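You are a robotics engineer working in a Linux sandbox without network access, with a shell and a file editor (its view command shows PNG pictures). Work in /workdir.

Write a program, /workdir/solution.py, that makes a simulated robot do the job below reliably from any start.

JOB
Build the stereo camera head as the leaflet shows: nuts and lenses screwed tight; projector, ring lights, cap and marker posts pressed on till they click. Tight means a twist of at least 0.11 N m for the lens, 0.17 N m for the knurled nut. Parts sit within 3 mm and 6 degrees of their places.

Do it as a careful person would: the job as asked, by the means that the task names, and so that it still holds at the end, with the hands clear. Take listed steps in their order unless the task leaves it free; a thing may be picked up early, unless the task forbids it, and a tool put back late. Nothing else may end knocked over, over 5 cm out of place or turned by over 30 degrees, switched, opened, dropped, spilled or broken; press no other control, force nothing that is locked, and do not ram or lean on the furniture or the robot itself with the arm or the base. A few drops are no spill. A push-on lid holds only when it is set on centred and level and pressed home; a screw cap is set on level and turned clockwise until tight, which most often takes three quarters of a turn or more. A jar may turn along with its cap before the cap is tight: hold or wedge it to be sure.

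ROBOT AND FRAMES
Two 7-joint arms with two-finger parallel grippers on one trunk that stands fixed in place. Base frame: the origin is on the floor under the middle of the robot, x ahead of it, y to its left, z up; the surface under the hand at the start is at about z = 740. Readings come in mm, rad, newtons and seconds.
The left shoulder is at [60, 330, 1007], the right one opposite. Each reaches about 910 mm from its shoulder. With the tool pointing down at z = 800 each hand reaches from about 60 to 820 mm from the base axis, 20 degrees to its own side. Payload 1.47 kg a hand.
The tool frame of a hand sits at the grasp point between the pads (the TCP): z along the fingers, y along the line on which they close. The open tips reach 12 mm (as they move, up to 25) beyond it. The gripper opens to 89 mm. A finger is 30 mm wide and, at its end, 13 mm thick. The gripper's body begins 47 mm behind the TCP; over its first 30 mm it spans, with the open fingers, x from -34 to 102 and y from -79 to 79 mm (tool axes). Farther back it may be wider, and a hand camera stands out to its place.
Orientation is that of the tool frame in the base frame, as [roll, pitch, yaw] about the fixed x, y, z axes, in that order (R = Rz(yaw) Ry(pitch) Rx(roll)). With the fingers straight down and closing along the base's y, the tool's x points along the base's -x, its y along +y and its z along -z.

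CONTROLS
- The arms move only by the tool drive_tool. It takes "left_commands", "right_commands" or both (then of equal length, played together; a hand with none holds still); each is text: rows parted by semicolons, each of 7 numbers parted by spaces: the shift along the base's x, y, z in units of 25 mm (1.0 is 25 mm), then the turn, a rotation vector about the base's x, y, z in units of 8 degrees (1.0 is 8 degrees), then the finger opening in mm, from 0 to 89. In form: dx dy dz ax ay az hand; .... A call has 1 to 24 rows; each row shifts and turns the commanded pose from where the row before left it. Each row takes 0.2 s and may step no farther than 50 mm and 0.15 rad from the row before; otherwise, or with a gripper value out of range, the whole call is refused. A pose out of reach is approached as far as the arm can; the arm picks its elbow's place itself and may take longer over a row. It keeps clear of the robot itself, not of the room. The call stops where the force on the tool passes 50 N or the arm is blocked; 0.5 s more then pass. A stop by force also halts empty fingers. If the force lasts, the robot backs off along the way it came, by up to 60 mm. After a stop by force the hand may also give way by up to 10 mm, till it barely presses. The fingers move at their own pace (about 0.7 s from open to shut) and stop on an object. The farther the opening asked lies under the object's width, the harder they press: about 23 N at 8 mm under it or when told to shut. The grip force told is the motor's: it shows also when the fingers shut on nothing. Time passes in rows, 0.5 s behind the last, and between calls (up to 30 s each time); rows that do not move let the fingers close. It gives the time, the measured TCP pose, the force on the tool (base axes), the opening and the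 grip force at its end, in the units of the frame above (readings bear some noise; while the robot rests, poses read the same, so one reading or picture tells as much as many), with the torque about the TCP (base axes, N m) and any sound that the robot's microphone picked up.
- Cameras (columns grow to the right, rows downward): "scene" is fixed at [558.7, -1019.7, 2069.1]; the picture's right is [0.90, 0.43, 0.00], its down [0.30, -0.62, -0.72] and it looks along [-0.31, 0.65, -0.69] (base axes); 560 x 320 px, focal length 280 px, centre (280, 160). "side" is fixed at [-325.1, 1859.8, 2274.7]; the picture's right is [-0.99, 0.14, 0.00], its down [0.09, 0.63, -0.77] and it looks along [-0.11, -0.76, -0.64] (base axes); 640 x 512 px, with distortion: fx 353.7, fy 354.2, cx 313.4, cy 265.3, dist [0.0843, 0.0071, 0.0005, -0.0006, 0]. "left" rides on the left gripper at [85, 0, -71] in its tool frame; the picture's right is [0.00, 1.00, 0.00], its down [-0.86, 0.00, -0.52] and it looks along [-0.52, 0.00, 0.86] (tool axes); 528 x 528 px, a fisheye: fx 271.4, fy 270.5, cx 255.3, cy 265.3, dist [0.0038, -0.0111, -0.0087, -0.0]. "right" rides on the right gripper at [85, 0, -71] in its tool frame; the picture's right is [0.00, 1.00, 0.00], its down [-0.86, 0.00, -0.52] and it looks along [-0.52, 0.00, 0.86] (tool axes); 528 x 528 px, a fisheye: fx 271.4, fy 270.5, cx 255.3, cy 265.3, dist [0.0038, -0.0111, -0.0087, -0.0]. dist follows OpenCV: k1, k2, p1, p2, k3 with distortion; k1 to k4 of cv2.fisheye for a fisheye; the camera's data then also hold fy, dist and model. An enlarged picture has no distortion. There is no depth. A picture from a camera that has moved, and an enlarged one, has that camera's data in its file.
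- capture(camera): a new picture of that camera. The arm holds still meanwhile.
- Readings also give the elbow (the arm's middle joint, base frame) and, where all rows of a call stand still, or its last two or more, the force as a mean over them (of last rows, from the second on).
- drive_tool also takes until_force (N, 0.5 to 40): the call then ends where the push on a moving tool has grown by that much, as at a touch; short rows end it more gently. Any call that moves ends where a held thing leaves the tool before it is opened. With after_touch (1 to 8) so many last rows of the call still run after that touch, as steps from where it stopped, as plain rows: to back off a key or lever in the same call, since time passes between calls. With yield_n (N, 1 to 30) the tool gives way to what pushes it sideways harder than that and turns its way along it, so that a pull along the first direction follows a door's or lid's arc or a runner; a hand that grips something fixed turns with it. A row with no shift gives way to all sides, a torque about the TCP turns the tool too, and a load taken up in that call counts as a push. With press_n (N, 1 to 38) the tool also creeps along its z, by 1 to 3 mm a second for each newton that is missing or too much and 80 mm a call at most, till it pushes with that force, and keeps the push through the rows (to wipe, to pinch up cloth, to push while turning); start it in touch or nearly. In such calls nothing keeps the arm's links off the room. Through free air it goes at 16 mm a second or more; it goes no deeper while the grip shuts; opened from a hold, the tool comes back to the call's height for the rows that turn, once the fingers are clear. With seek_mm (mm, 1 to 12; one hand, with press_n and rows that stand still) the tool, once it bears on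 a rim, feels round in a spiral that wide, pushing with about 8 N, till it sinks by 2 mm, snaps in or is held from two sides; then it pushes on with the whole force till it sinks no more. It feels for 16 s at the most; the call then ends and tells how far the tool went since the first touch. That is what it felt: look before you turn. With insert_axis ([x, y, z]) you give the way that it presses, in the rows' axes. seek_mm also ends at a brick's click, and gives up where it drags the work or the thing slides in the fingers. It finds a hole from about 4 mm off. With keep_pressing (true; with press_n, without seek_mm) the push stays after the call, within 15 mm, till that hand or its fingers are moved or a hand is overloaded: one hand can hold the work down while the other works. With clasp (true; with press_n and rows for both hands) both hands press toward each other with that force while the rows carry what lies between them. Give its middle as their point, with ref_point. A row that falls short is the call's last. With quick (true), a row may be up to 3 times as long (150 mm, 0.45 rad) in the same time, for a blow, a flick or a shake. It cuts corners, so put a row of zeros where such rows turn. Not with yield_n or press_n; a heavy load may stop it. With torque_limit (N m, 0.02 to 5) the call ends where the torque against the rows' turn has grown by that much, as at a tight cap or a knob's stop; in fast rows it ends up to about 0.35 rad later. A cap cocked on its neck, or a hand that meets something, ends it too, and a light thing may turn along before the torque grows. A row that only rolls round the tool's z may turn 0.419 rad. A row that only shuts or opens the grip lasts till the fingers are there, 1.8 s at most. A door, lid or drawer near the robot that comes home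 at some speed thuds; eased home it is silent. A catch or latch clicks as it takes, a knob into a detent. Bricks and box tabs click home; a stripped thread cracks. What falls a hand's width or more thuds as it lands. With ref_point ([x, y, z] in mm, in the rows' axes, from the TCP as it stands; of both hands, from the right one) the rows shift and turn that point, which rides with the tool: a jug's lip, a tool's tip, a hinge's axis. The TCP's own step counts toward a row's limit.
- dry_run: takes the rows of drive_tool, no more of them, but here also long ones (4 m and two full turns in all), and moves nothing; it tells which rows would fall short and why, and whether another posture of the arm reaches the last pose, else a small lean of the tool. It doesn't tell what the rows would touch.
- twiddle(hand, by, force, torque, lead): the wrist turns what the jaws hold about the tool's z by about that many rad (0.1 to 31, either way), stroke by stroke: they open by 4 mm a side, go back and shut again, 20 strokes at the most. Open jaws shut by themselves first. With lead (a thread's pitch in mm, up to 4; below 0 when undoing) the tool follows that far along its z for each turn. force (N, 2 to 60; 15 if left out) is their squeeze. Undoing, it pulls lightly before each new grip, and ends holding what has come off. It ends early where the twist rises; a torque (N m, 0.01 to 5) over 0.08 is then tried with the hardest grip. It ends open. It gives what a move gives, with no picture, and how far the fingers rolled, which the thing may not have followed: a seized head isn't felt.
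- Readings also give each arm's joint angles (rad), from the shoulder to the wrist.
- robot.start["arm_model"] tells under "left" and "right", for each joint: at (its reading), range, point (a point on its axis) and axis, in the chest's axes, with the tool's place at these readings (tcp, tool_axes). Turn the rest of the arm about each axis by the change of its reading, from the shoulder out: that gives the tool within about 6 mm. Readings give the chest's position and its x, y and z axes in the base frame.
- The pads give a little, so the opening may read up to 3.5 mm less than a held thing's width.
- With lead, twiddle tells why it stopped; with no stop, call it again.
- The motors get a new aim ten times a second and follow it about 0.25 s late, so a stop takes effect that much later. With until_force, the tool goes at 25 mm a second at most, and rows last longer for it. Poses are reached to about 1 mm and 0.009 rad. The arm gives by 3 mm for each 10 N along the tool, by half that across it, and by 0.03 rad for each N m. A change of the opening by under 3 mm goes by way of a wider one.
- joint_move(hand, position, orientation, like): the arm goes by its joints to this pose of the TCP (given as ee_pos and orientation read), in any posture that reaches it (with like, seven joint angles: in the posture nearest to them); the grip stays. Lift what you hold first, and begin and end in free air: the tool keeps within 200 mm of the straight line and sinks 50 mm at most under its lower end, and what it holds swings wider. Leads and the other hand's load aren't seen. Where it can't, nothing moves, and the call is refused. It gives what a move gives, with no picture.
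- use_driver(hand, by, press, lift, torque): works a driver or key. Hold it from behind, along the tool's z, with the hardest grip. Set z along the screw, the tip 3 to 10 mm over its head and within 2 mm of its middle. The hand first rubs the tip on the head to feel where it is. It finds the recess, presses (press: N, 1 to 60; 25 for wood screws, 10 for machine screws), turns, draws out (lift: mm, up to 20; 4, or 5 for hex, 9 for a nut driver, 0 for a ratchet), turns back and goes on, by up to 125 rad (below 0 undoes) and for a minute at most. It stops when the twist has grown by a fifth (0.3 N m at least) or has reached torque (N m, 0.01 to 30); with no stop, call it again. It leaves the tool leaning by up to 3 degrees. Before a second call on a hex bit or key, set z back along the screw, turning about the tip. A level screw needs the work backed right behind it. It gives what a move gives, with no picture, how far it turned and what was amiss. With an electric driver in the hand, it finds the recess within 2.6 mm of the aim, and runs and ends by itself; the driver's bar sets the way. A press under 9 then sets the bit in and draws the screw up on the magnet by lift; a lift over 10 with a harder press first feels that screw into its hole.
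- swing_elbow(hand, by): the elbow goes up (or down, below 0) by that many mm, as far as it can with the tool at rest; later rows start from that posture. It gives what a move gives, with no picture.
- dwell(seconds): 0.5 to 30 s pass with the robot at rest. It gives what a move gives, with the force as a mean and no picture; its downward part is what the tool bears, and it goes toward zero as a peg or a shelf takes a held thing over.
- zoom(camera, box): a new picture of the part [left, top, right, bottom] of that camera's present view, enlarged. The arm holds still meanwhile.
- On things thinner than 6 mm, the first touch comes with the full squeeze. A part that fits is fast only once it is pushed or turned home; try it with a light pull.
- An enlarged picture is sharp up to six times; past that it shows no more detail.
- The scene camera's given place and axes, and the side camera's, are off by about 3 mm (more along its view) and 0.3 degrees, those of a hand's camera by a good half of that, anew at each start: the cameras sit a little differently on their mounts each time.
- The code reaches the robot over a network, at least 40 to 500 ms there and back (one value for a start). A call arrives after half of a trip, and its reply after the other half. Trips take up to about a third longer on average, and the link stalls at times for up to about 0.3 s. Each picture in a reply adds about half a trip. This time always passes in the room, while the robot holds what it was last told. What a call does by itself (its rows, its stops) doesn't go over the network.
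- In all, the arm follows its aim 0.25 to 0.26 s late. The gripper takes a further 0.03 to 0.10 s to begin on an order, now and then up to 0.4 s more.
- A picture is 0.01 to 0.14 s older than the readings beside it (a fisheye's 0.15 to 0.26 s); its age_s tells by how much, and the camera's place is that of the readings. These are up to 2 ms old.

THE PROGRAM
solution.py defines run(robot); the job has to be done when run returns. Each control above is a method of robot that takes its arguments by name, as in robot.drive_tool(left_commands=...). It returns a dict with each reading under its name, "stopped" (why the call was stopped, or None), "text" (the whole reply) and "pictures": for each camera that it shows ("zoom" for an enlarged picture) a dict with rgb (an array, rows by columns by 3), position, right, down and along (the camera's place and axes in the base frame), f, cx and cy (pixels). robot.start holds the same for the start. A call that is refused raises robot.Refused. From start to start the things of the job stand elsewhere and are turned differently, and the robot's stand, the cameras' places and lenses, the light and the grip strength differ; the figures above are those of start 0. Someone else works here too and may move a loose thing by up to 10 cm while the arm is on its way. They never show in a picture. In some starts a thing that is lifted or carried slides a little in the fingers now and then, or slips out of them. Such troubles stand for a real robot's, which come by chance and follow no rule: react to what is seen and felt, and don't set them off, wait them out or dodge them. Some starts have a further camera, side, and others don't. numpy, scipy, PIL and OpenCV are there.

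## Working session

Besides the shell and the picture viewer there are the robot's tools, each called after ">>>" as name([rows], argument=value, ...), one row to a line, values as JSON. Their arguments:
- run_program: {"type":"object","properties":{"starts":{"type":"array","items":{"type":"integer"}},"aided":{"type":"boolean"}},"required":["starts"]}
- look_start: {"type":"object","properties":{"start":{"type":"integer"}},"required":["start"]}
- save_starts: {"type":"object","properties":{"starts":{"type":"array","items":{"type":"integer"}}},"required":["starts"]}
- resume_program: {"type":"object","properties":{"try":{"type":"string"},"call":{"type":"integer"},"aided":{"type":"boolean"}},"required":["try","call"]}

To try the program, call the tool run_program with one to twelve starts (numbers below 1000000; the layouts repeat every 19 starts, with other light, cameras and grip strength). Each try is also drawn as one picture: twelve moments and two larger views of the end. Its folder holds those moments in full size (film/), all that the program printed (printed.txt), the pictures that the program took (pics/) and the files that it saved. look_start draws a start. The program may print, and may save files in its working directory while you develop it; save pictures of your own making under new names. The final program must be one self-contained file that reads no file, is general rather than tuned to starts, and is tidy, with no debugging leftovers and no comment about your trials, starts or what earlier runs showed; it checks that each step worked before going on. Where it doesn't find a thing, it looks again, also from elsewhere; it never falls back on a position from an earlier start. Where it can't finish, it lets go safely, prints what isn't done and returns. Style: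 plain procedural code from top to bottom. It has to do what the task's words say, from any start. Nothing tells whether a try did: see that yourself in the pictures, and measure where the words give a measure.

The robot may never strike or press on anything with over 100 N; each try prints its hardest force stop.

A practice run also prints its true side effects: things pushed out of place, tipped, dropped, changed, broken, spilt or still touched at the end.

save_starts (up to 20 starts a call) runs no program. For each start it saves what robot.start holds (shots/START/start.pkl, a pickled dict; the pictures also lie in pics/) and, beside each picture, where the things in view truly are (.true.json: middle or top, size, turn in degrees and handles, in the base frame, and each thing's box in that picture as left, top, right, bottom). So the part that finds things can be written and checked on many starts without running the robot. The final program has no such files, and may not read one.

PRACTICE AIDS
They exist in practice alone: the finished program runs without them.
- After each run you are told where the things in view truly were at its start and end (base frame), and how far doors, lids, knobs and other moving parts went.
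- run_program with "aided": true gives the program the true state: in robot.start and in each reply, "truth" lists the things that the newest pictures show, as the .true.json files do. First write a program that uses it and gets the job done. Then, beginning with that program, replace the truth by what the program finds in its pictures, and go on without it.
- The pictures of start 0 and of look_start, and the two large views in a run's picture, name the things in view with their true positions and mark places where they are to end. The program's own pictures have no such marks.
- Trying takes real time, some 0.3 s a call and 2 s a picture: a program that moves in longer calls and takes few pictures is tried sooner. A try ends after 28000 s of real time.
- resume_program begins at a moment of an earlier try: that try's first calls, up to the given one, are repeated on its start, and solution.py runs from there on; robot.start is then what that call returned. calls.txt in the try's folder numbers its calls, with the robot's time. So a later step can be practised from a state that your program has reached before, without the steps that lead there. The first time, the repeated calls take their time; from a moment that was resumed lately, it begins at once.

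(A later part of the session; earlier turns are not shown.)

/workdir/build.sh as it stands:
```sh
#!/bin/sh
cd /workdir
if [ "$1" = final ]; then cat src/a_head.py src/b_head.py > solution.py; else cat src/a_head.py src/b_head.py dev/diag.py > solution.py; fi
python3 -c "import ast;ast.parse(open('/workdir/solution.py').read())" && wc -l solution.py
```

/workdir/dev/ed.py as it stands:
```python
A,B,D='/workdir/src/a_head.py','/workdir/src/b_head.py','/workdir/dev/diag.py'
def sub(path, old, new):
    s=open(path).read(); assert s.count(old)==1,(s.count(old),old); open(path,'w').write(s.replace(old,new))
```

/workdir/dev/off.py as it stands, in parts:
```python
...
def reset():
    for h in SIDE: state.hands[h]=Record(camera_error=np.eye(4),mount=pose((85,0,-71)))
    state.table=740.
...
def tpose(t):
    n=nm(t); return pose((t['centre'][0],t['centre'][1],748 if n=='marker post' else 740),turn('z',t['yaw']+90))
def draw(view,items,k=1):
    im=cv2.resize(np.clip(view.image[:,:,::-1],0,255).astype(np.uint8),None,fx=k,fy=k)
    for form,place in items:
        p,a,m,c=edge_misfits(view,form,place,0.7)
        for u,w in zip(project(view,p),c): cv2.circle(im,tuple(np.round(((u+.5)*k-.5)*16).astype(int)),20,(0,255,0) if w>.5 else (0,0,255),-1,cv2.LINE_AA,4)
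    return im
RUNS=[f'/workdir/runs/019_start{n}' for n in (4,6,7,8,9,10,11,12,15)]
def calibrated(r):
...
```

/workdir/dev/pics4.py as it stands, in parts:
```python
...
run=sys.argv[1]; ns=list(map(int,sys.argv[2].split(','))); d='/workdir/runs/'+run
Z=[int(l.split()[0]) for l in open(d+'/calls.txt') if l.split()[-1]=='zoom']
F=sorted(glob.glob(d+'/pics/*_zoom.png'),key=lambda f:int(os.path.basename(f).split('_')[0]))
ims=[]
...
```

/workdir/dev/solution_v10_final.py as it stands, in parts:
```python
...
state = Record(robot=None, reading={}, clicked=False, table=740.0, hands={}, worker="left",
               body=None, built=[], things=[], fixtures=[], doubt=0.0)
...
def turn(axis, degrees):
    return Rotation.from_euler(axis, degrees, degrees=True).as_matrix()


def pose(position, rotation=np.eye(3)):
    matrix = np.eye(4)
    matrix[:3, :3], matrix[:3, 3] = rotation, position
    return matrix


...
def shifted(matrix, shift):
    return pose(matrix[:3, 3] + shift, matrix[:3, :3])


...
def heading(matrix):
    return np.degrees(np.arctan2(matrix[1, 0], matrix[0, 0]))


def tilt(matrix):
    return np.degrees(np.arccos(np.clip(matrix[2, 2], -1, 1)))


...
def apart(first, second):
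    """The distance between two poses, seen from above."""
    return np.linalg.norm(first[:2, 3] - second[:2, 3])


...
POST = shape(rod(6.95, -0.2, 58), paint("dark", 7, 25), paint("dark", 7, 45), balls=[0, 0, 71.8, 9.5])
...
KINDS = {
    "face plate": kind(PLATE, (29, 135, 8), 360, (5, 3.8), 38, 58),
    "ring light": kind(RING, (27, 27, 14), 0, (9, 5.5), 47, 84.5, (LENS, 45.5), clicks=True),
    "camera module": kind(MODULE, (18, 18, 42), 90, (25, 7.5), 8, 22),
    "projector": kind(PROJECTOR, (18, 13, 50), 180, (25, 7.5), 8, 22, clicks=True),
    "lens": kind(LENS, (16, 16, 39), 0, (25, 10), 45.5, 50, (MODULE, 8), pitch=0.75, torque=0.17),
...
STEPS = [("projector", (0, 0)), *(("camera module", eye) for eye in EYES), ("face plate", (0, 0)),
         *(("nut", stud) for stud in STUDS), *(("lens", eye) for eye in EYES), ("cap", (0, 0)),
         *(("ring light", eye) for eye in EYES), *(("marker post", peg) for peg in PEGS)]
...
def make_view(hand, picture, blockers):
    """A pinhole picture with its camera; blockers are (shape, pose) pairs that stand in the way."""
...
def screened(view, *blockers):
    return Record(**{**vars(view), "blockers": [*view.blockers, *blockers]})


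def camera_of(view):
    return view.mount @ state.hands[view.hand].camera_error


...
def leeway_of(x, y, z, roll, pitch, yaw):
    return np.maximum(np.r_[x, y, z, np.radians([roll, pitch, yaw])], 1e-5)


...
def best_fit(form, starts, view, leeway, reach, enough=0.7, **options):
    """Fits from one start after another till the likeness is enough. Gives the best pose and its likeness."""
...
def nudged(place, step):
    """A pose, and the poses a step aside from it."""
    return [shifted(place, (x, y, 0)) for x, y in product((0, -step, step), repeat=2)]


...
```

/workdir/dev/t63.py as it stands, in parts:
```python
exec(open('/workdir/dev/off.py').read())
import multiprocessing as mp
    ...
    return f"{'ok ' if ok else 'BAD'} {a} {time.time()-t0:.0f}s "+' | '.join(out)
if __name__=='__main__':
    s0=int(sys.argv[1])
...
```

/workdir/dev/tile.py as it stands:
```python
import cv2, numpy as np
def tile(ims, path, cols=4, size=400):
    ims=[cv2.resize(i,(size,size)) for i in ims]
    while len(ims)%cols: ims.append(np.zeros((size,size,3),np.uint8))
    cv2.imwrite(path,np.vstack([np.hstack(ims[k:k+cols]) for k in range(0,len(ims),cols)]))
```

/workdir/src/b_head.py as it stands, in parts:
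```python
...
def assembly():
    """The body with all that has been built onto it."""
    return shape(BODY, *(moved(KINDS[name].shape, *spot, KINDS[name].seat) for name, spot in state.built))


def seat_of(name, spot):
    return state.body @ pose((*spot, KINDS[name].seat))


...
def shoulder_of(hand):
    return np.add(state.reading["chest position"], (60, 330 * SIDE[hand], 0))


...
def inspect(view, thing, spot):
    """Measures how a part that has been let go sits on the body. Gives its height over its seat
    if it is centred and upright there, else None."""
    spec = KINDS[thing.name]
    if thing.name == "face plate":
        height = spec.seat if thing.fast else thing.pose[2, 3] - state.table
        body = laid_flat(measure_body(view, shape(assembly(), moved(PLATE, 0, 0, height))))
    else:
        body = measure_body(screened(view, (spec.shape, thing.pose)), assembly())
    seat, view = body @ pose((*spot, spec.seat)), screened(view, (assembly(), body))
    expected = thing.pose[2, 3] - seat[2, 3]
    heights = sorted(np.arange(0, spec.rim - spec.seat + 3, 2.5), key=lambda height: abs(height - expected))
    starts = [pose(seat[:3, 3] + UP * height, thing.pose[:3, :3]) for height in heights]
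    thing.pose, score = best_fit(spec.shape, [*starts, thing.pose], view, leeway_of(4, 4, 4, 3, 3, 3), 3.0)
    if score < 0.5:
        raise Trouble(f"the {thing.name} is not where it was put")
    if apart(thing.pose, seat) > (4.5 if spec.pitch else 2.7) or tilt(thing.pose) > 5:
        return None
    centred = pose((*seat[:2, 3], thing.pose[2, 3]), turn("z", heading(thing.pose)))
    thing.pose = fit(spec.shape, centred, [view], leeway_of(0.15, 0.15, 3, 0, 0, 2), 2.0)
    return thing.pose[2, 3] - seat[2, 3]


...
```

View /workdir/v/a.png

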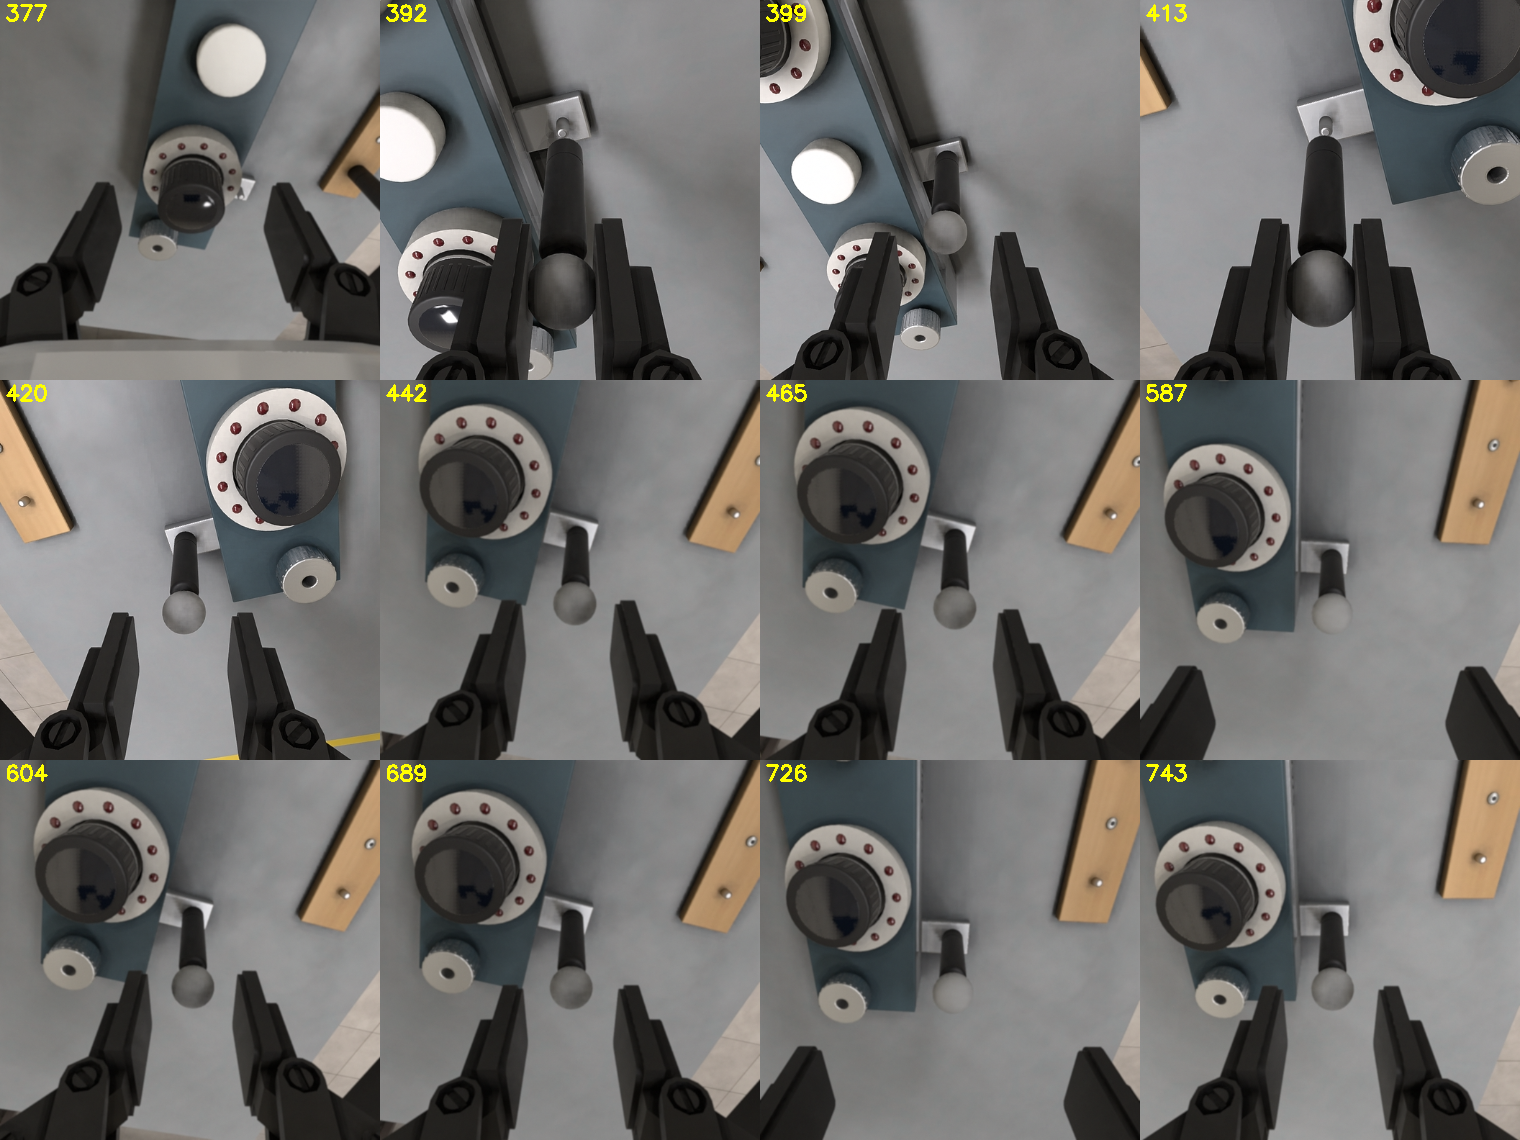

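```bash
cd /workdir; sed -n 284,553p solution.py | grep -n "^def " ; sed -n '/^def make_view/,/^def edge_misfits/p' solution.py | head -90; sed -n '/^def fit(/,/^def fit_cameras/p' solution.py; cat runs/040_start519/pics/$(ls runs/040_start519/pics | grep zoom.json | tail -1)
```

```text
3:def camera_pose(picture):
8:def make_view(hand, picture, blockers):
20:def screened(view, *blockers):
24:def camera_of(view):
28:def project(view, points):
33:def in_picture(view, pixels):
37:def sample(image, pixels):
41:def tones(view, colours):
52:def in_sight(view, form, place, points):
62:def edge_misfits(view, form, place, reach):
93:def twist_rows(points, across, place):
98:def twisted(place, twist):
102:def twist_to(place, other):
107:def solve_robustly(rows, misfits, clarity, reach, drift, leeway):
117:def leeway_of(x, y, z, roll, pitch, yaw):
121:def narrowing(reach):
125:def fit(form, start, views, leeway, reach, axes=np.eye(3), pivot=(0, 0, 0)):
138:def best_fit(form, starts, view, leeway, reach, enough=0.7, **options):
149:def nudged(place, step):
154:def fit_cameras(views, start):
173:def likeness(form, place, views):
184:def share_hidden(form, place, rows):
190:def telling_spots(form, place):
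197:def colour_match(form, place, views):
209:def grid_of(area, cell):
213:def plan_maps(views, area, cell, z):
235:def layers_at(search, cell, border, point):
245:def candidates(spec, search, rest, count, weights=1.0):
def make_view(hand, picture, blockers):
    """A pinhole picture with its camera; blockers are (shape, pose) pairs that stand in the way."""
    image = cv2.GaussianBlur(picture["rgb"].astype(np.float32), (0, 0), 0.8)
    pixels = image[::6, ::6].reshape(-1, 3) + 1
    level = pixels.mean(1)
    usual = np.percentile(level, 65)
    plain = (np.ptp(pixels, axis=1) < 0.16 * level) & (level > 0.6 * usual) & (level < 1.4 * usual)
    return Record(hand=hand, image=image, blockers=blockers, mount=camera_pose(picture),
                  grey=np.median(pixels[plain] if plain.sum() > 100 else pixels, axis=0),
                  focal=picture["f"], centre=np.array([picture["cx"], picture["cy"]]))


def screened(view, *blockers):
    return Record(**{**vars(view), "blockers": [*view.blockers, *blockers]})


def camera_of(view):
    return view.mount @ state.hands[view.hand].camera_error


def project(view, points):
    local = apply(np.linalg.inv(camera_of(view)), points)
    return local[..., :2] / np.maximum(local[..., 2:], 1.0) * view.focal + view.centre


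def in_picture(view, pixels):
    return ((pixels > 3) & (pixels < np.array(view.image.shape[1::-1]) - 4)).all(-1)


def sample(image, pixels):
    return cv2.remap(image, pixels.astype(np.float32), None, cv2.INTER_LINEAR, borderMode=cv2.BORDER_REPLICATE)


def tones(view, colours):
    """How well colours fit each of TONES, from 0 to 1, judged against the table's grey."""
    red, green, blue = np.moveaxis(colours / view.grey + 0.02, -1, 0)
    level = (red + green + blue) / 3
    warm, cool = (red - green) / (red + green), (blue - red) / (blue + red)
    neutral = (0.14 - np.abs(cool)) / 0.06
    return np.clip([np.minimum((level - 1.0) / 0.2, neutral), (0.8 - level) / 0.2, (warm - 0.1) / 0.15,
                    np.minimum((cool - 0.04) / 0.06, (1.1 - level) / 0.2),
                    np.minimum((level - 0.6) / 0.2, neutral)], 0, 1)


def in_sight(view, form, place, points):
    """Which points, given in the frame of the shape at this place, the picture shows."""
    eye, world = camera_of(view)[:3, 3], apply(place, points)
    seen = in_picture(view, project(view, world)) & ~hidden(form, points, apply(np.linalg.inv(place), eye), -0.45)
    for blocker, blocker_place in view.blockers:
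        back = np.linalg.inv(blocker_place)
        seen &= ~hidden(blocker, apply(back, world), apply(back, eye), 1.0)
    return seen


def edge_misfits(view, form, place, reach):
def fit(form, start, views, leeway, reach, axes=np.eye(3), pivot=(0, 0, 0)):
    """Moves the shape till its edges lie on those in the pictures. The leeway tells how freely
    it may shift along the axes, and turn about them at the pivot."""
    handle = first = pose(apply(start, pivot), axes)
    to_shape = np.linalg.inv(handle) @ start
    for width in narrowing(reach):
        found = [edge_misfits(view, form, handle @ to_shape, width) for view in views]
        points, across, misfits, clarity = (np.concatenate(column) for column in zip(*found))
        rows = twist_rows(points, across, handle)
        handle = twisted(handle, solve_robustly(rows, misfits, clarity, width, twist_to(first, handle), leeway))
    return handle @ to_shape


def best_fit(form, starts, view, leeway, reach, enough=0.7, **options):
    """Fits from one start after another till the likeness is enough. Gives the best pose and its likeness."""
    best = None, -1.0
    for start in starts:
        place = fit(form, start, [view], leeway, reach, **options)
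        best = max(best, (place, likeness(form, place, [view])), key=lambda pair: pair[1])
        if best[1] > enough:
            break
    return best


def nudged(place, step):
    """A pose, and the poses a step aside from it."""
    return [shifted(place, (x, y, 0)) for x, y in product((0, -step, step), repeat=2)]


def fit_cameras(views, start):
{"position": [445.2, 3.5, 933.8], "right": [-1.0, -0.004, -0.0018], "down": [-0.0044, 0.8553, 0.518], "along": [-0.0004, 0.518, -0.8553], "f": 441.3, "cx": 263.3, "cy": 277.7, "age_s": 0.179}
```

```bash
cd /workdir; cat > dev/t67.py <<'EOF'
exec(open('/workdir/dev/off.py').read())
import os,json
from PIL import Image
def load(run,n,hand,gap):
    d='/workdir/runs/'+run
    Z=[int(l.split()[0]) for l in open(d+'/calls.txt') if l.split()[-1]=='zoom']
    F=sorted(glob.glob(d+'/pics/*_zoom.png'),key=lambda f:int(os.path.basename(f).split('_')[0]))
    f=F[Z.index(n)]; pic=json.load(open(f[:-4]+'.json')); pic['rgb']=np.array(Image.open(f).convert('RGB'))
    return make_view(hand,pic,[])
if __name__=='__main__':
  ims=[]
  for n in (442,465,486,507,530,551,604,626,647,668,689,587,726,743):
    reset(); state.reading={'chest position':[0,0,1007.]}; state.built=STEPS[:-1]; state.things=[]; state.fixtures=[]
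    state.body=pose((492.3,-10.3,740),turn('z',-0.4)); spot=(-50,100); spec=KINDS['marker post']
    view=load('040_start519',n,'left',35)
    th=Record(name='marker post',pose=seat_of('marker post',spot),fast=True)
    v=screened(view,(spec.shape,th.pose))
    body,sc=best_fit(assembly(),nudged(state.body,8),v,leeway_of(10,10,2,0,0,3),6.0,enough=0.58)
    seat=body@pose((*spot,8)); v2=screened(view,(assembly(),body))
    p,s=best_fit(spec.shape,[seat,th.pose],v2,leeway_of(4,4,4,3,3,3),3.0)
    print(n,'body',body[:3,3],round(heading(body),2),round(sc,2),'post-seat',(p-seat)[:3,3],'tilt',round(tilt(p),1),round(s,2),'->',inspect(view,th,spot))
    ims.append(draw(view,[(assembly(),body),(spec.shape,p)]))
  tile([ims[i] for i in (0,1,6,10,11,13)],'/workdir/v/a.png',3,500)
EOF
export OMP_NUM_THREADS=1 OPENBLAS_NUM_THREADS=1; python3 dev/t67.py; grep -h "inspect" runs/03[78]*/log.txt | wc -l
```

```text
442 body [493.9  -14.83 741.2 ] -0.76 0.66 post-seat [-0.27  2.96 -2.07] tilt 1.0 0.78 -> None
465 body [493.99 -15.   741.1 ] -0.84 0.68 post-seat [-0.32  2.84 -2.08] tilt 0.9 0.78 -> None
486 body [494.2  -14.57 741.15] -0.91 0.67 post-seat [-0.27  2.85 -2.07] tilt 0.9 0.78 -> None
507 body [494.4  -14.56 740.78] -0.91 0.66 post-seat [-0.23  2.97 -2.13] tilt 0.9 0.78 -> None
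530 body [494.24 -14.81 741.01] -0.87 0.65 post-seat [-0.22  2.78 -2.02] tilt 0.8 0.78 -> None
551 body [494.04 -14.77 741.05] -0.95 0.67 post-seat [-0.23  2.82 -2.2 ] tilt 0.8 0.78 -> None
604 body [494.38 -14.62 740.95] -0.86 0.66 post-seat [-0.24  2.77 -2.24] tilt 0.6 0.76 -> None
626 body [492.79 -14.02 740.66] -0.55 0.68 post-seat [-0.26  2.9  -2.02] tilt 0.9 0.78 -> None
647 body [492.87 -14.21 740.62] -0.59 0.66 post-seat [-0.25  2.93 -2.05] tilt 0.9 0.78 -> None
668 body [492.89 -14.18 740.88] -0.66 0.67 post-seat [-0.3   2.8  -2.09] tilt 0.7 0.78 -> None
689 body [493.11 -13.78 740.91] -0.71 0.68 post-seat [-0.26  2.78 -1.93] tilt 0.9 0.79 -> None
587 body [493.48 -14.69 740.9 ] -0.92 0.71 post-seat [ 0.2   2.1  -0.74] tilt 1.0 0.65 -> 0.7587808653604498
726 body [492.38 -13.93 740.66] -0.69 0.72 post-seat [ 0.21  2.26 -0.61] tilt 1.1 0.63 -> 0.8384447010315625
743 body [492.3  -13.98 740.61] -0.75 0.68 post-seat [ 0.28  2.47 -1.6 ] tilt 0.7 0.8 -> 0.37078519446174596
368
```

View /workdir/v/a.png

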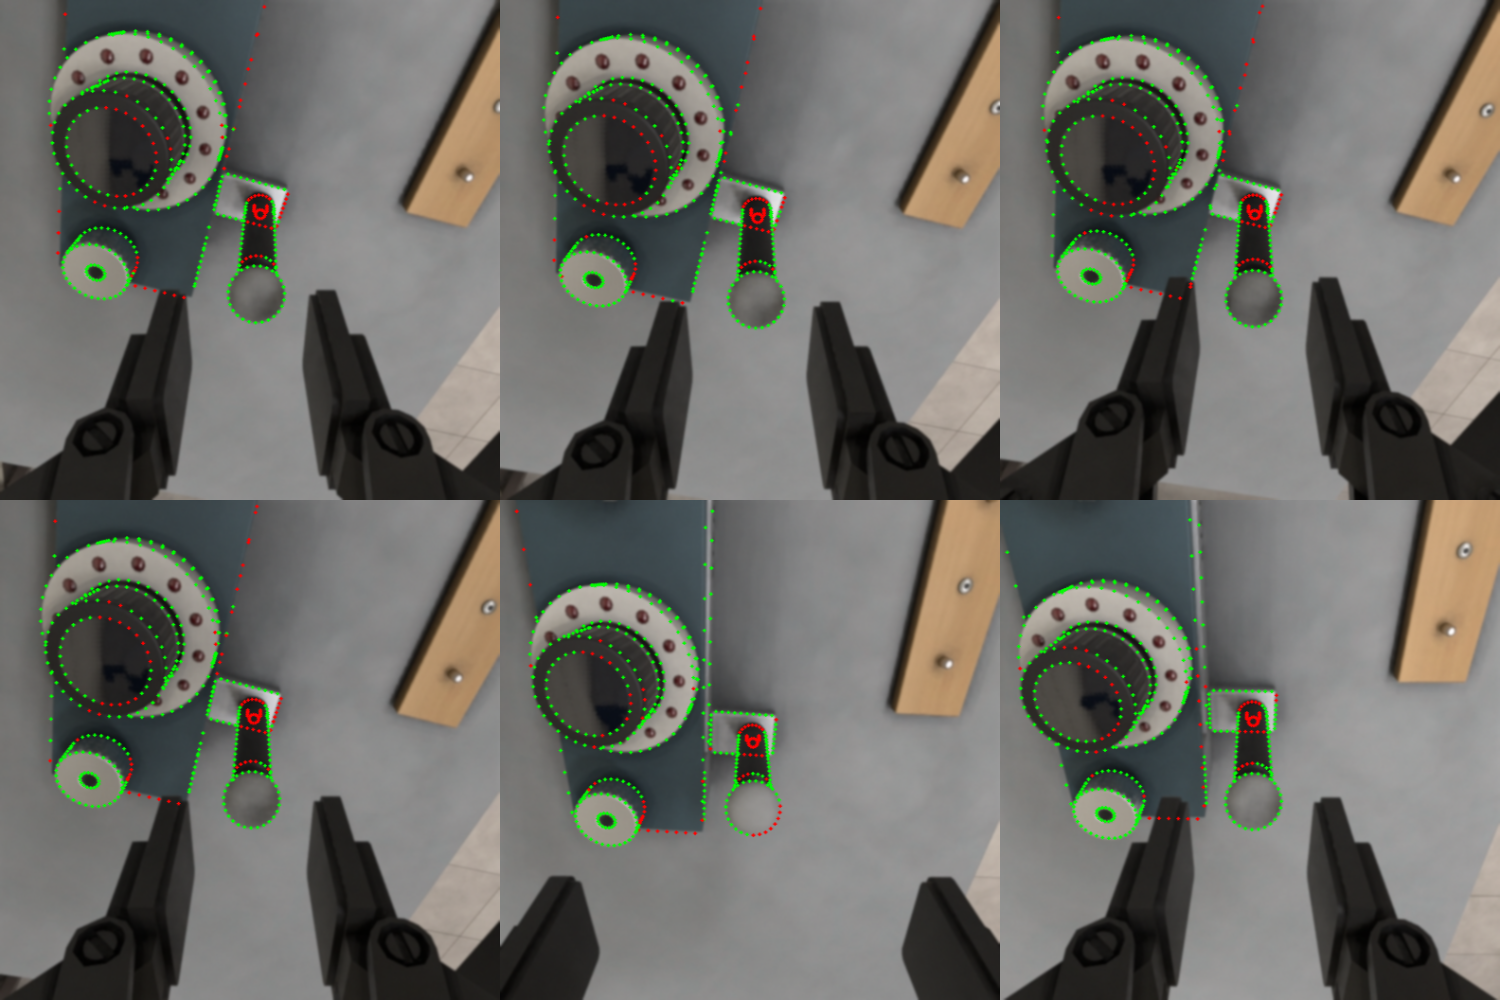

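```bash
cd /workdir; cat > dev/t68.py <<'EOF'
exec(open('/workdir/dev/t67.py').read().split("if __name__")[0])
L=pickle.load(open('/workdir/dev/layouts.pkl','rb'))
for d in sorted(glob.glob('/workdir/runs/03[59]_*')+glob.glob('/workdir/runs/040_*')):
    run=d.split('/')[-1]; k=int(run.split('start')[1])%19
    n=[int(l.split()[0]) for l in open(d+'/calls.txt') if l.split()[-1]=='zoom'][-1]
    if run=='040_start519': n=689
    reset(); state.reading={'chest position':[0,0,1007.]}; state.built=STEPS[:-1]; state.things=[]; state.fixtures=[]
    b0=tpose([t for t in L[k] if nm(t)=='body'][0]); spot=(-50,100); spec=KINDS['marker post']
    view=load(run,n,'left',35)
    body,sc=best_fit(assembly(),nudged(b0,5),view,leeway_of(10,10,2,0,0,3),6.0,enough=0.7)
    seat=body@pose((*spot,8)); v2=screened(view,(assembly(),body))
    p,s=best_fit(spec.shape,[seat],v2,leeway_of(4,4,4,3,3,3),3.0)
    sight=p[:3,3]-camera_of(view)[:3,3]
    q=shifted(p,sight/sight[2]*max(seat[2,3]-p[2,3],0))
    print(run,round(sc,2),round(s,2),(p-seat)[:3,3],round(apart(p,seat),1),'->',round(apart(q,seat),1))
EOF
export OMP_NUM_THREADS=1 OPENBLAS_NUM_THREADS=1; python3 dev/t68.py; grep -h "inspect" runs/02[6-9]*/log.txt runs/03*/log.txt | grep -c None; grep "inspect" runs/02[6-9]*/log.txt runs/03*/log.txt | grep None | grep -v "032_start309\|034_" | cut -c1-170 | head -20
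```

```text
035_start314 0.7 0.78 [-0.37  1.16 -0.58] 1.2 -> 1.0
035_start315 0.66 0.78 [-0.39  0.49 -0.14] 0.6 -> 0.6
035_start316 0.67 0.78 [-0.15  1.46 -1.38] 1.5 -> 0.8
035_start317 0.65 0.79 [-0.92  1.55 -0.23] 1.8 -> 1.7
035_start318 0.6 0.78 [-0.46  1.98 -1.71] 2.0 -> 1.2
035_start319 0.68 0.79 [-0.29  1.99 -1.38] 2.0 -> 1.4
035_start320 0.64 0.78 [ 0.06  0.65 -0.58] 0.6 -> 0.4
035_start321 0.64 0.79 [-0.21  1.82 -0.66] 1.8 -> 1.5
035_start322 0.45 0.7 [ 0.11 -2.29 -0.64] 2.3 -> 2.0
035_start323 0.66 0.78 [-0.17  1.25 -1.35] 1.3 -> 0.6
039_start503 0.73 0.78 [-0.34  1.13 -0.55] 1.2 -> 0.9
039_start504 0.63 0.79 [ 0.33  2.23 -1.41] 2.3 -> 1.6
039_start505 0.7 0.78 [-0.33  1.03 -0.66] 1.1 -> 0.8
039_start506 0.64 0.78 [-0.35  1.95 -0.65] 2.0 -> 1.7
039_start507 0.71 0.78 [-0.21  0.35  0.09] 0.4 -> 0.4
039_start508 0.65 0.78 [-0.83  1.63 -0.58] 1.8 -> 1.6
039_start509 0.71 0.78 [-0.42  0.75 -0.42] 0.9 -> 0.7
039_start510 0.71 0.78 [-0.36  0.86 -0.41] 0.9 -> 0.7
039_start511 0.67 0.78 [-0.62  1.05 -0.3 ] 1.2 -> 1.1
039_start512 0.47 0.7 [-0.02 -1.95 -0.29] 2.0 -> 1.8
040_start513 0.7 0.77 [-0.2   1.23 -1.3 ] 1.2 -> 0.6
040_start514 0.7 0.78 [-0.6   1.37 -0.53] 1.5 -> 1.3
040_start515 0.53 0.7 [-0.43 -0.49 -0.28] 0.7 -> 0.6
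040_start516 0.59 0.79 [-0.27  0.77 -0.35] 0.8 -> 0.7
040_start517 0.68 0.78 [-0.39  1.27 -0.88] 1.3 -> 0.9
040_start518 0.67 0.78 [ 0.11  1.36 -0.88] 1.4 -> 1.0
040_start519 0.63 0.79 [-0.26  2.79 -1.94] 2.8 -> 1.9
040_start520 0.58 0.78 [ 0.12  1.24 -1.33] 1.2 -> 0.7
040_start521 0.56 0.79 [-0.35  1.02 -0.35] 1.1 -> 0.9
040_start534 0.49 0.67 [-0.62 -1.1  -0.15] 1.3 -> 1.2
3
runs/038_start426/log.txt: 435   925   inspect 0.8 height None off [-0.5 -2.7] true-est [0.5 1.8 0.9] yaw 76.0 tilt 0
runs/038_start426/log.txt: 456   956   inspect 0.8 height None off [-0.5 -2.7] true-est [1.  1.5 0.8] yaw 76.0 tilt 0
runs/038_start426/log.txt: 477   988   inspect 0.8 height None off [-0.6 -2.7] true-est [0.2 1.8 0.8] yaw 75.0 tilt 0
```

```bash
cd /workdir; cat > /tmp/e.py <<'EOF'
exec(open('/workdir/dev/ed.py').read())
sub(B, '(4.5 if spec.pitch else 2.7) or tilt(thing.pose) > 5', '(4.5 if spec.pitch or spec.shape is POST else 2.7) or tilt(thing.pose) > 5')
EOF
python3 /tmp/e.py; export OMP_NUM_THREADS=1 OPENBLAS_NUM_THREADS=1; python3 dev/t67.py | awk '{print $1, $NF}' | tr '\n' ';'; echo; ./build.sh final; cp src/b_head.py dev/b_v11.py; cp solution.py dev/solution_v11_final.py; diff dev/solution_v10_final.py solution.py; awk 'length>120' solution.py | wc -l
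```

```text
442 0.05988847266144148;465 0.038324679036236375;486 0.0655917256453904;507 0.10633253392813913;530 0.11403742046013576;551 0.06052737493894256;604 -0.007906129977413912;626 0.08874409519694382;647 0.10465510886763241;668 0.1423336262749899;689 0.09979400685313067;587 0.7587808653604498;726 0.8384447010315625;743 0.37078519446174596;
1772 solution.py
1219c1219
<     if apart(thing.pose, seat) > (4.5 if spec.pitch else 2.7) or tilt(thing.pose) > 5:
---
>     if apart(thing.pose, seat) > (4.5 if spec.pitch or spec.shape is POST else 2.7) or tilt(thing.pose) > 5:
0
```

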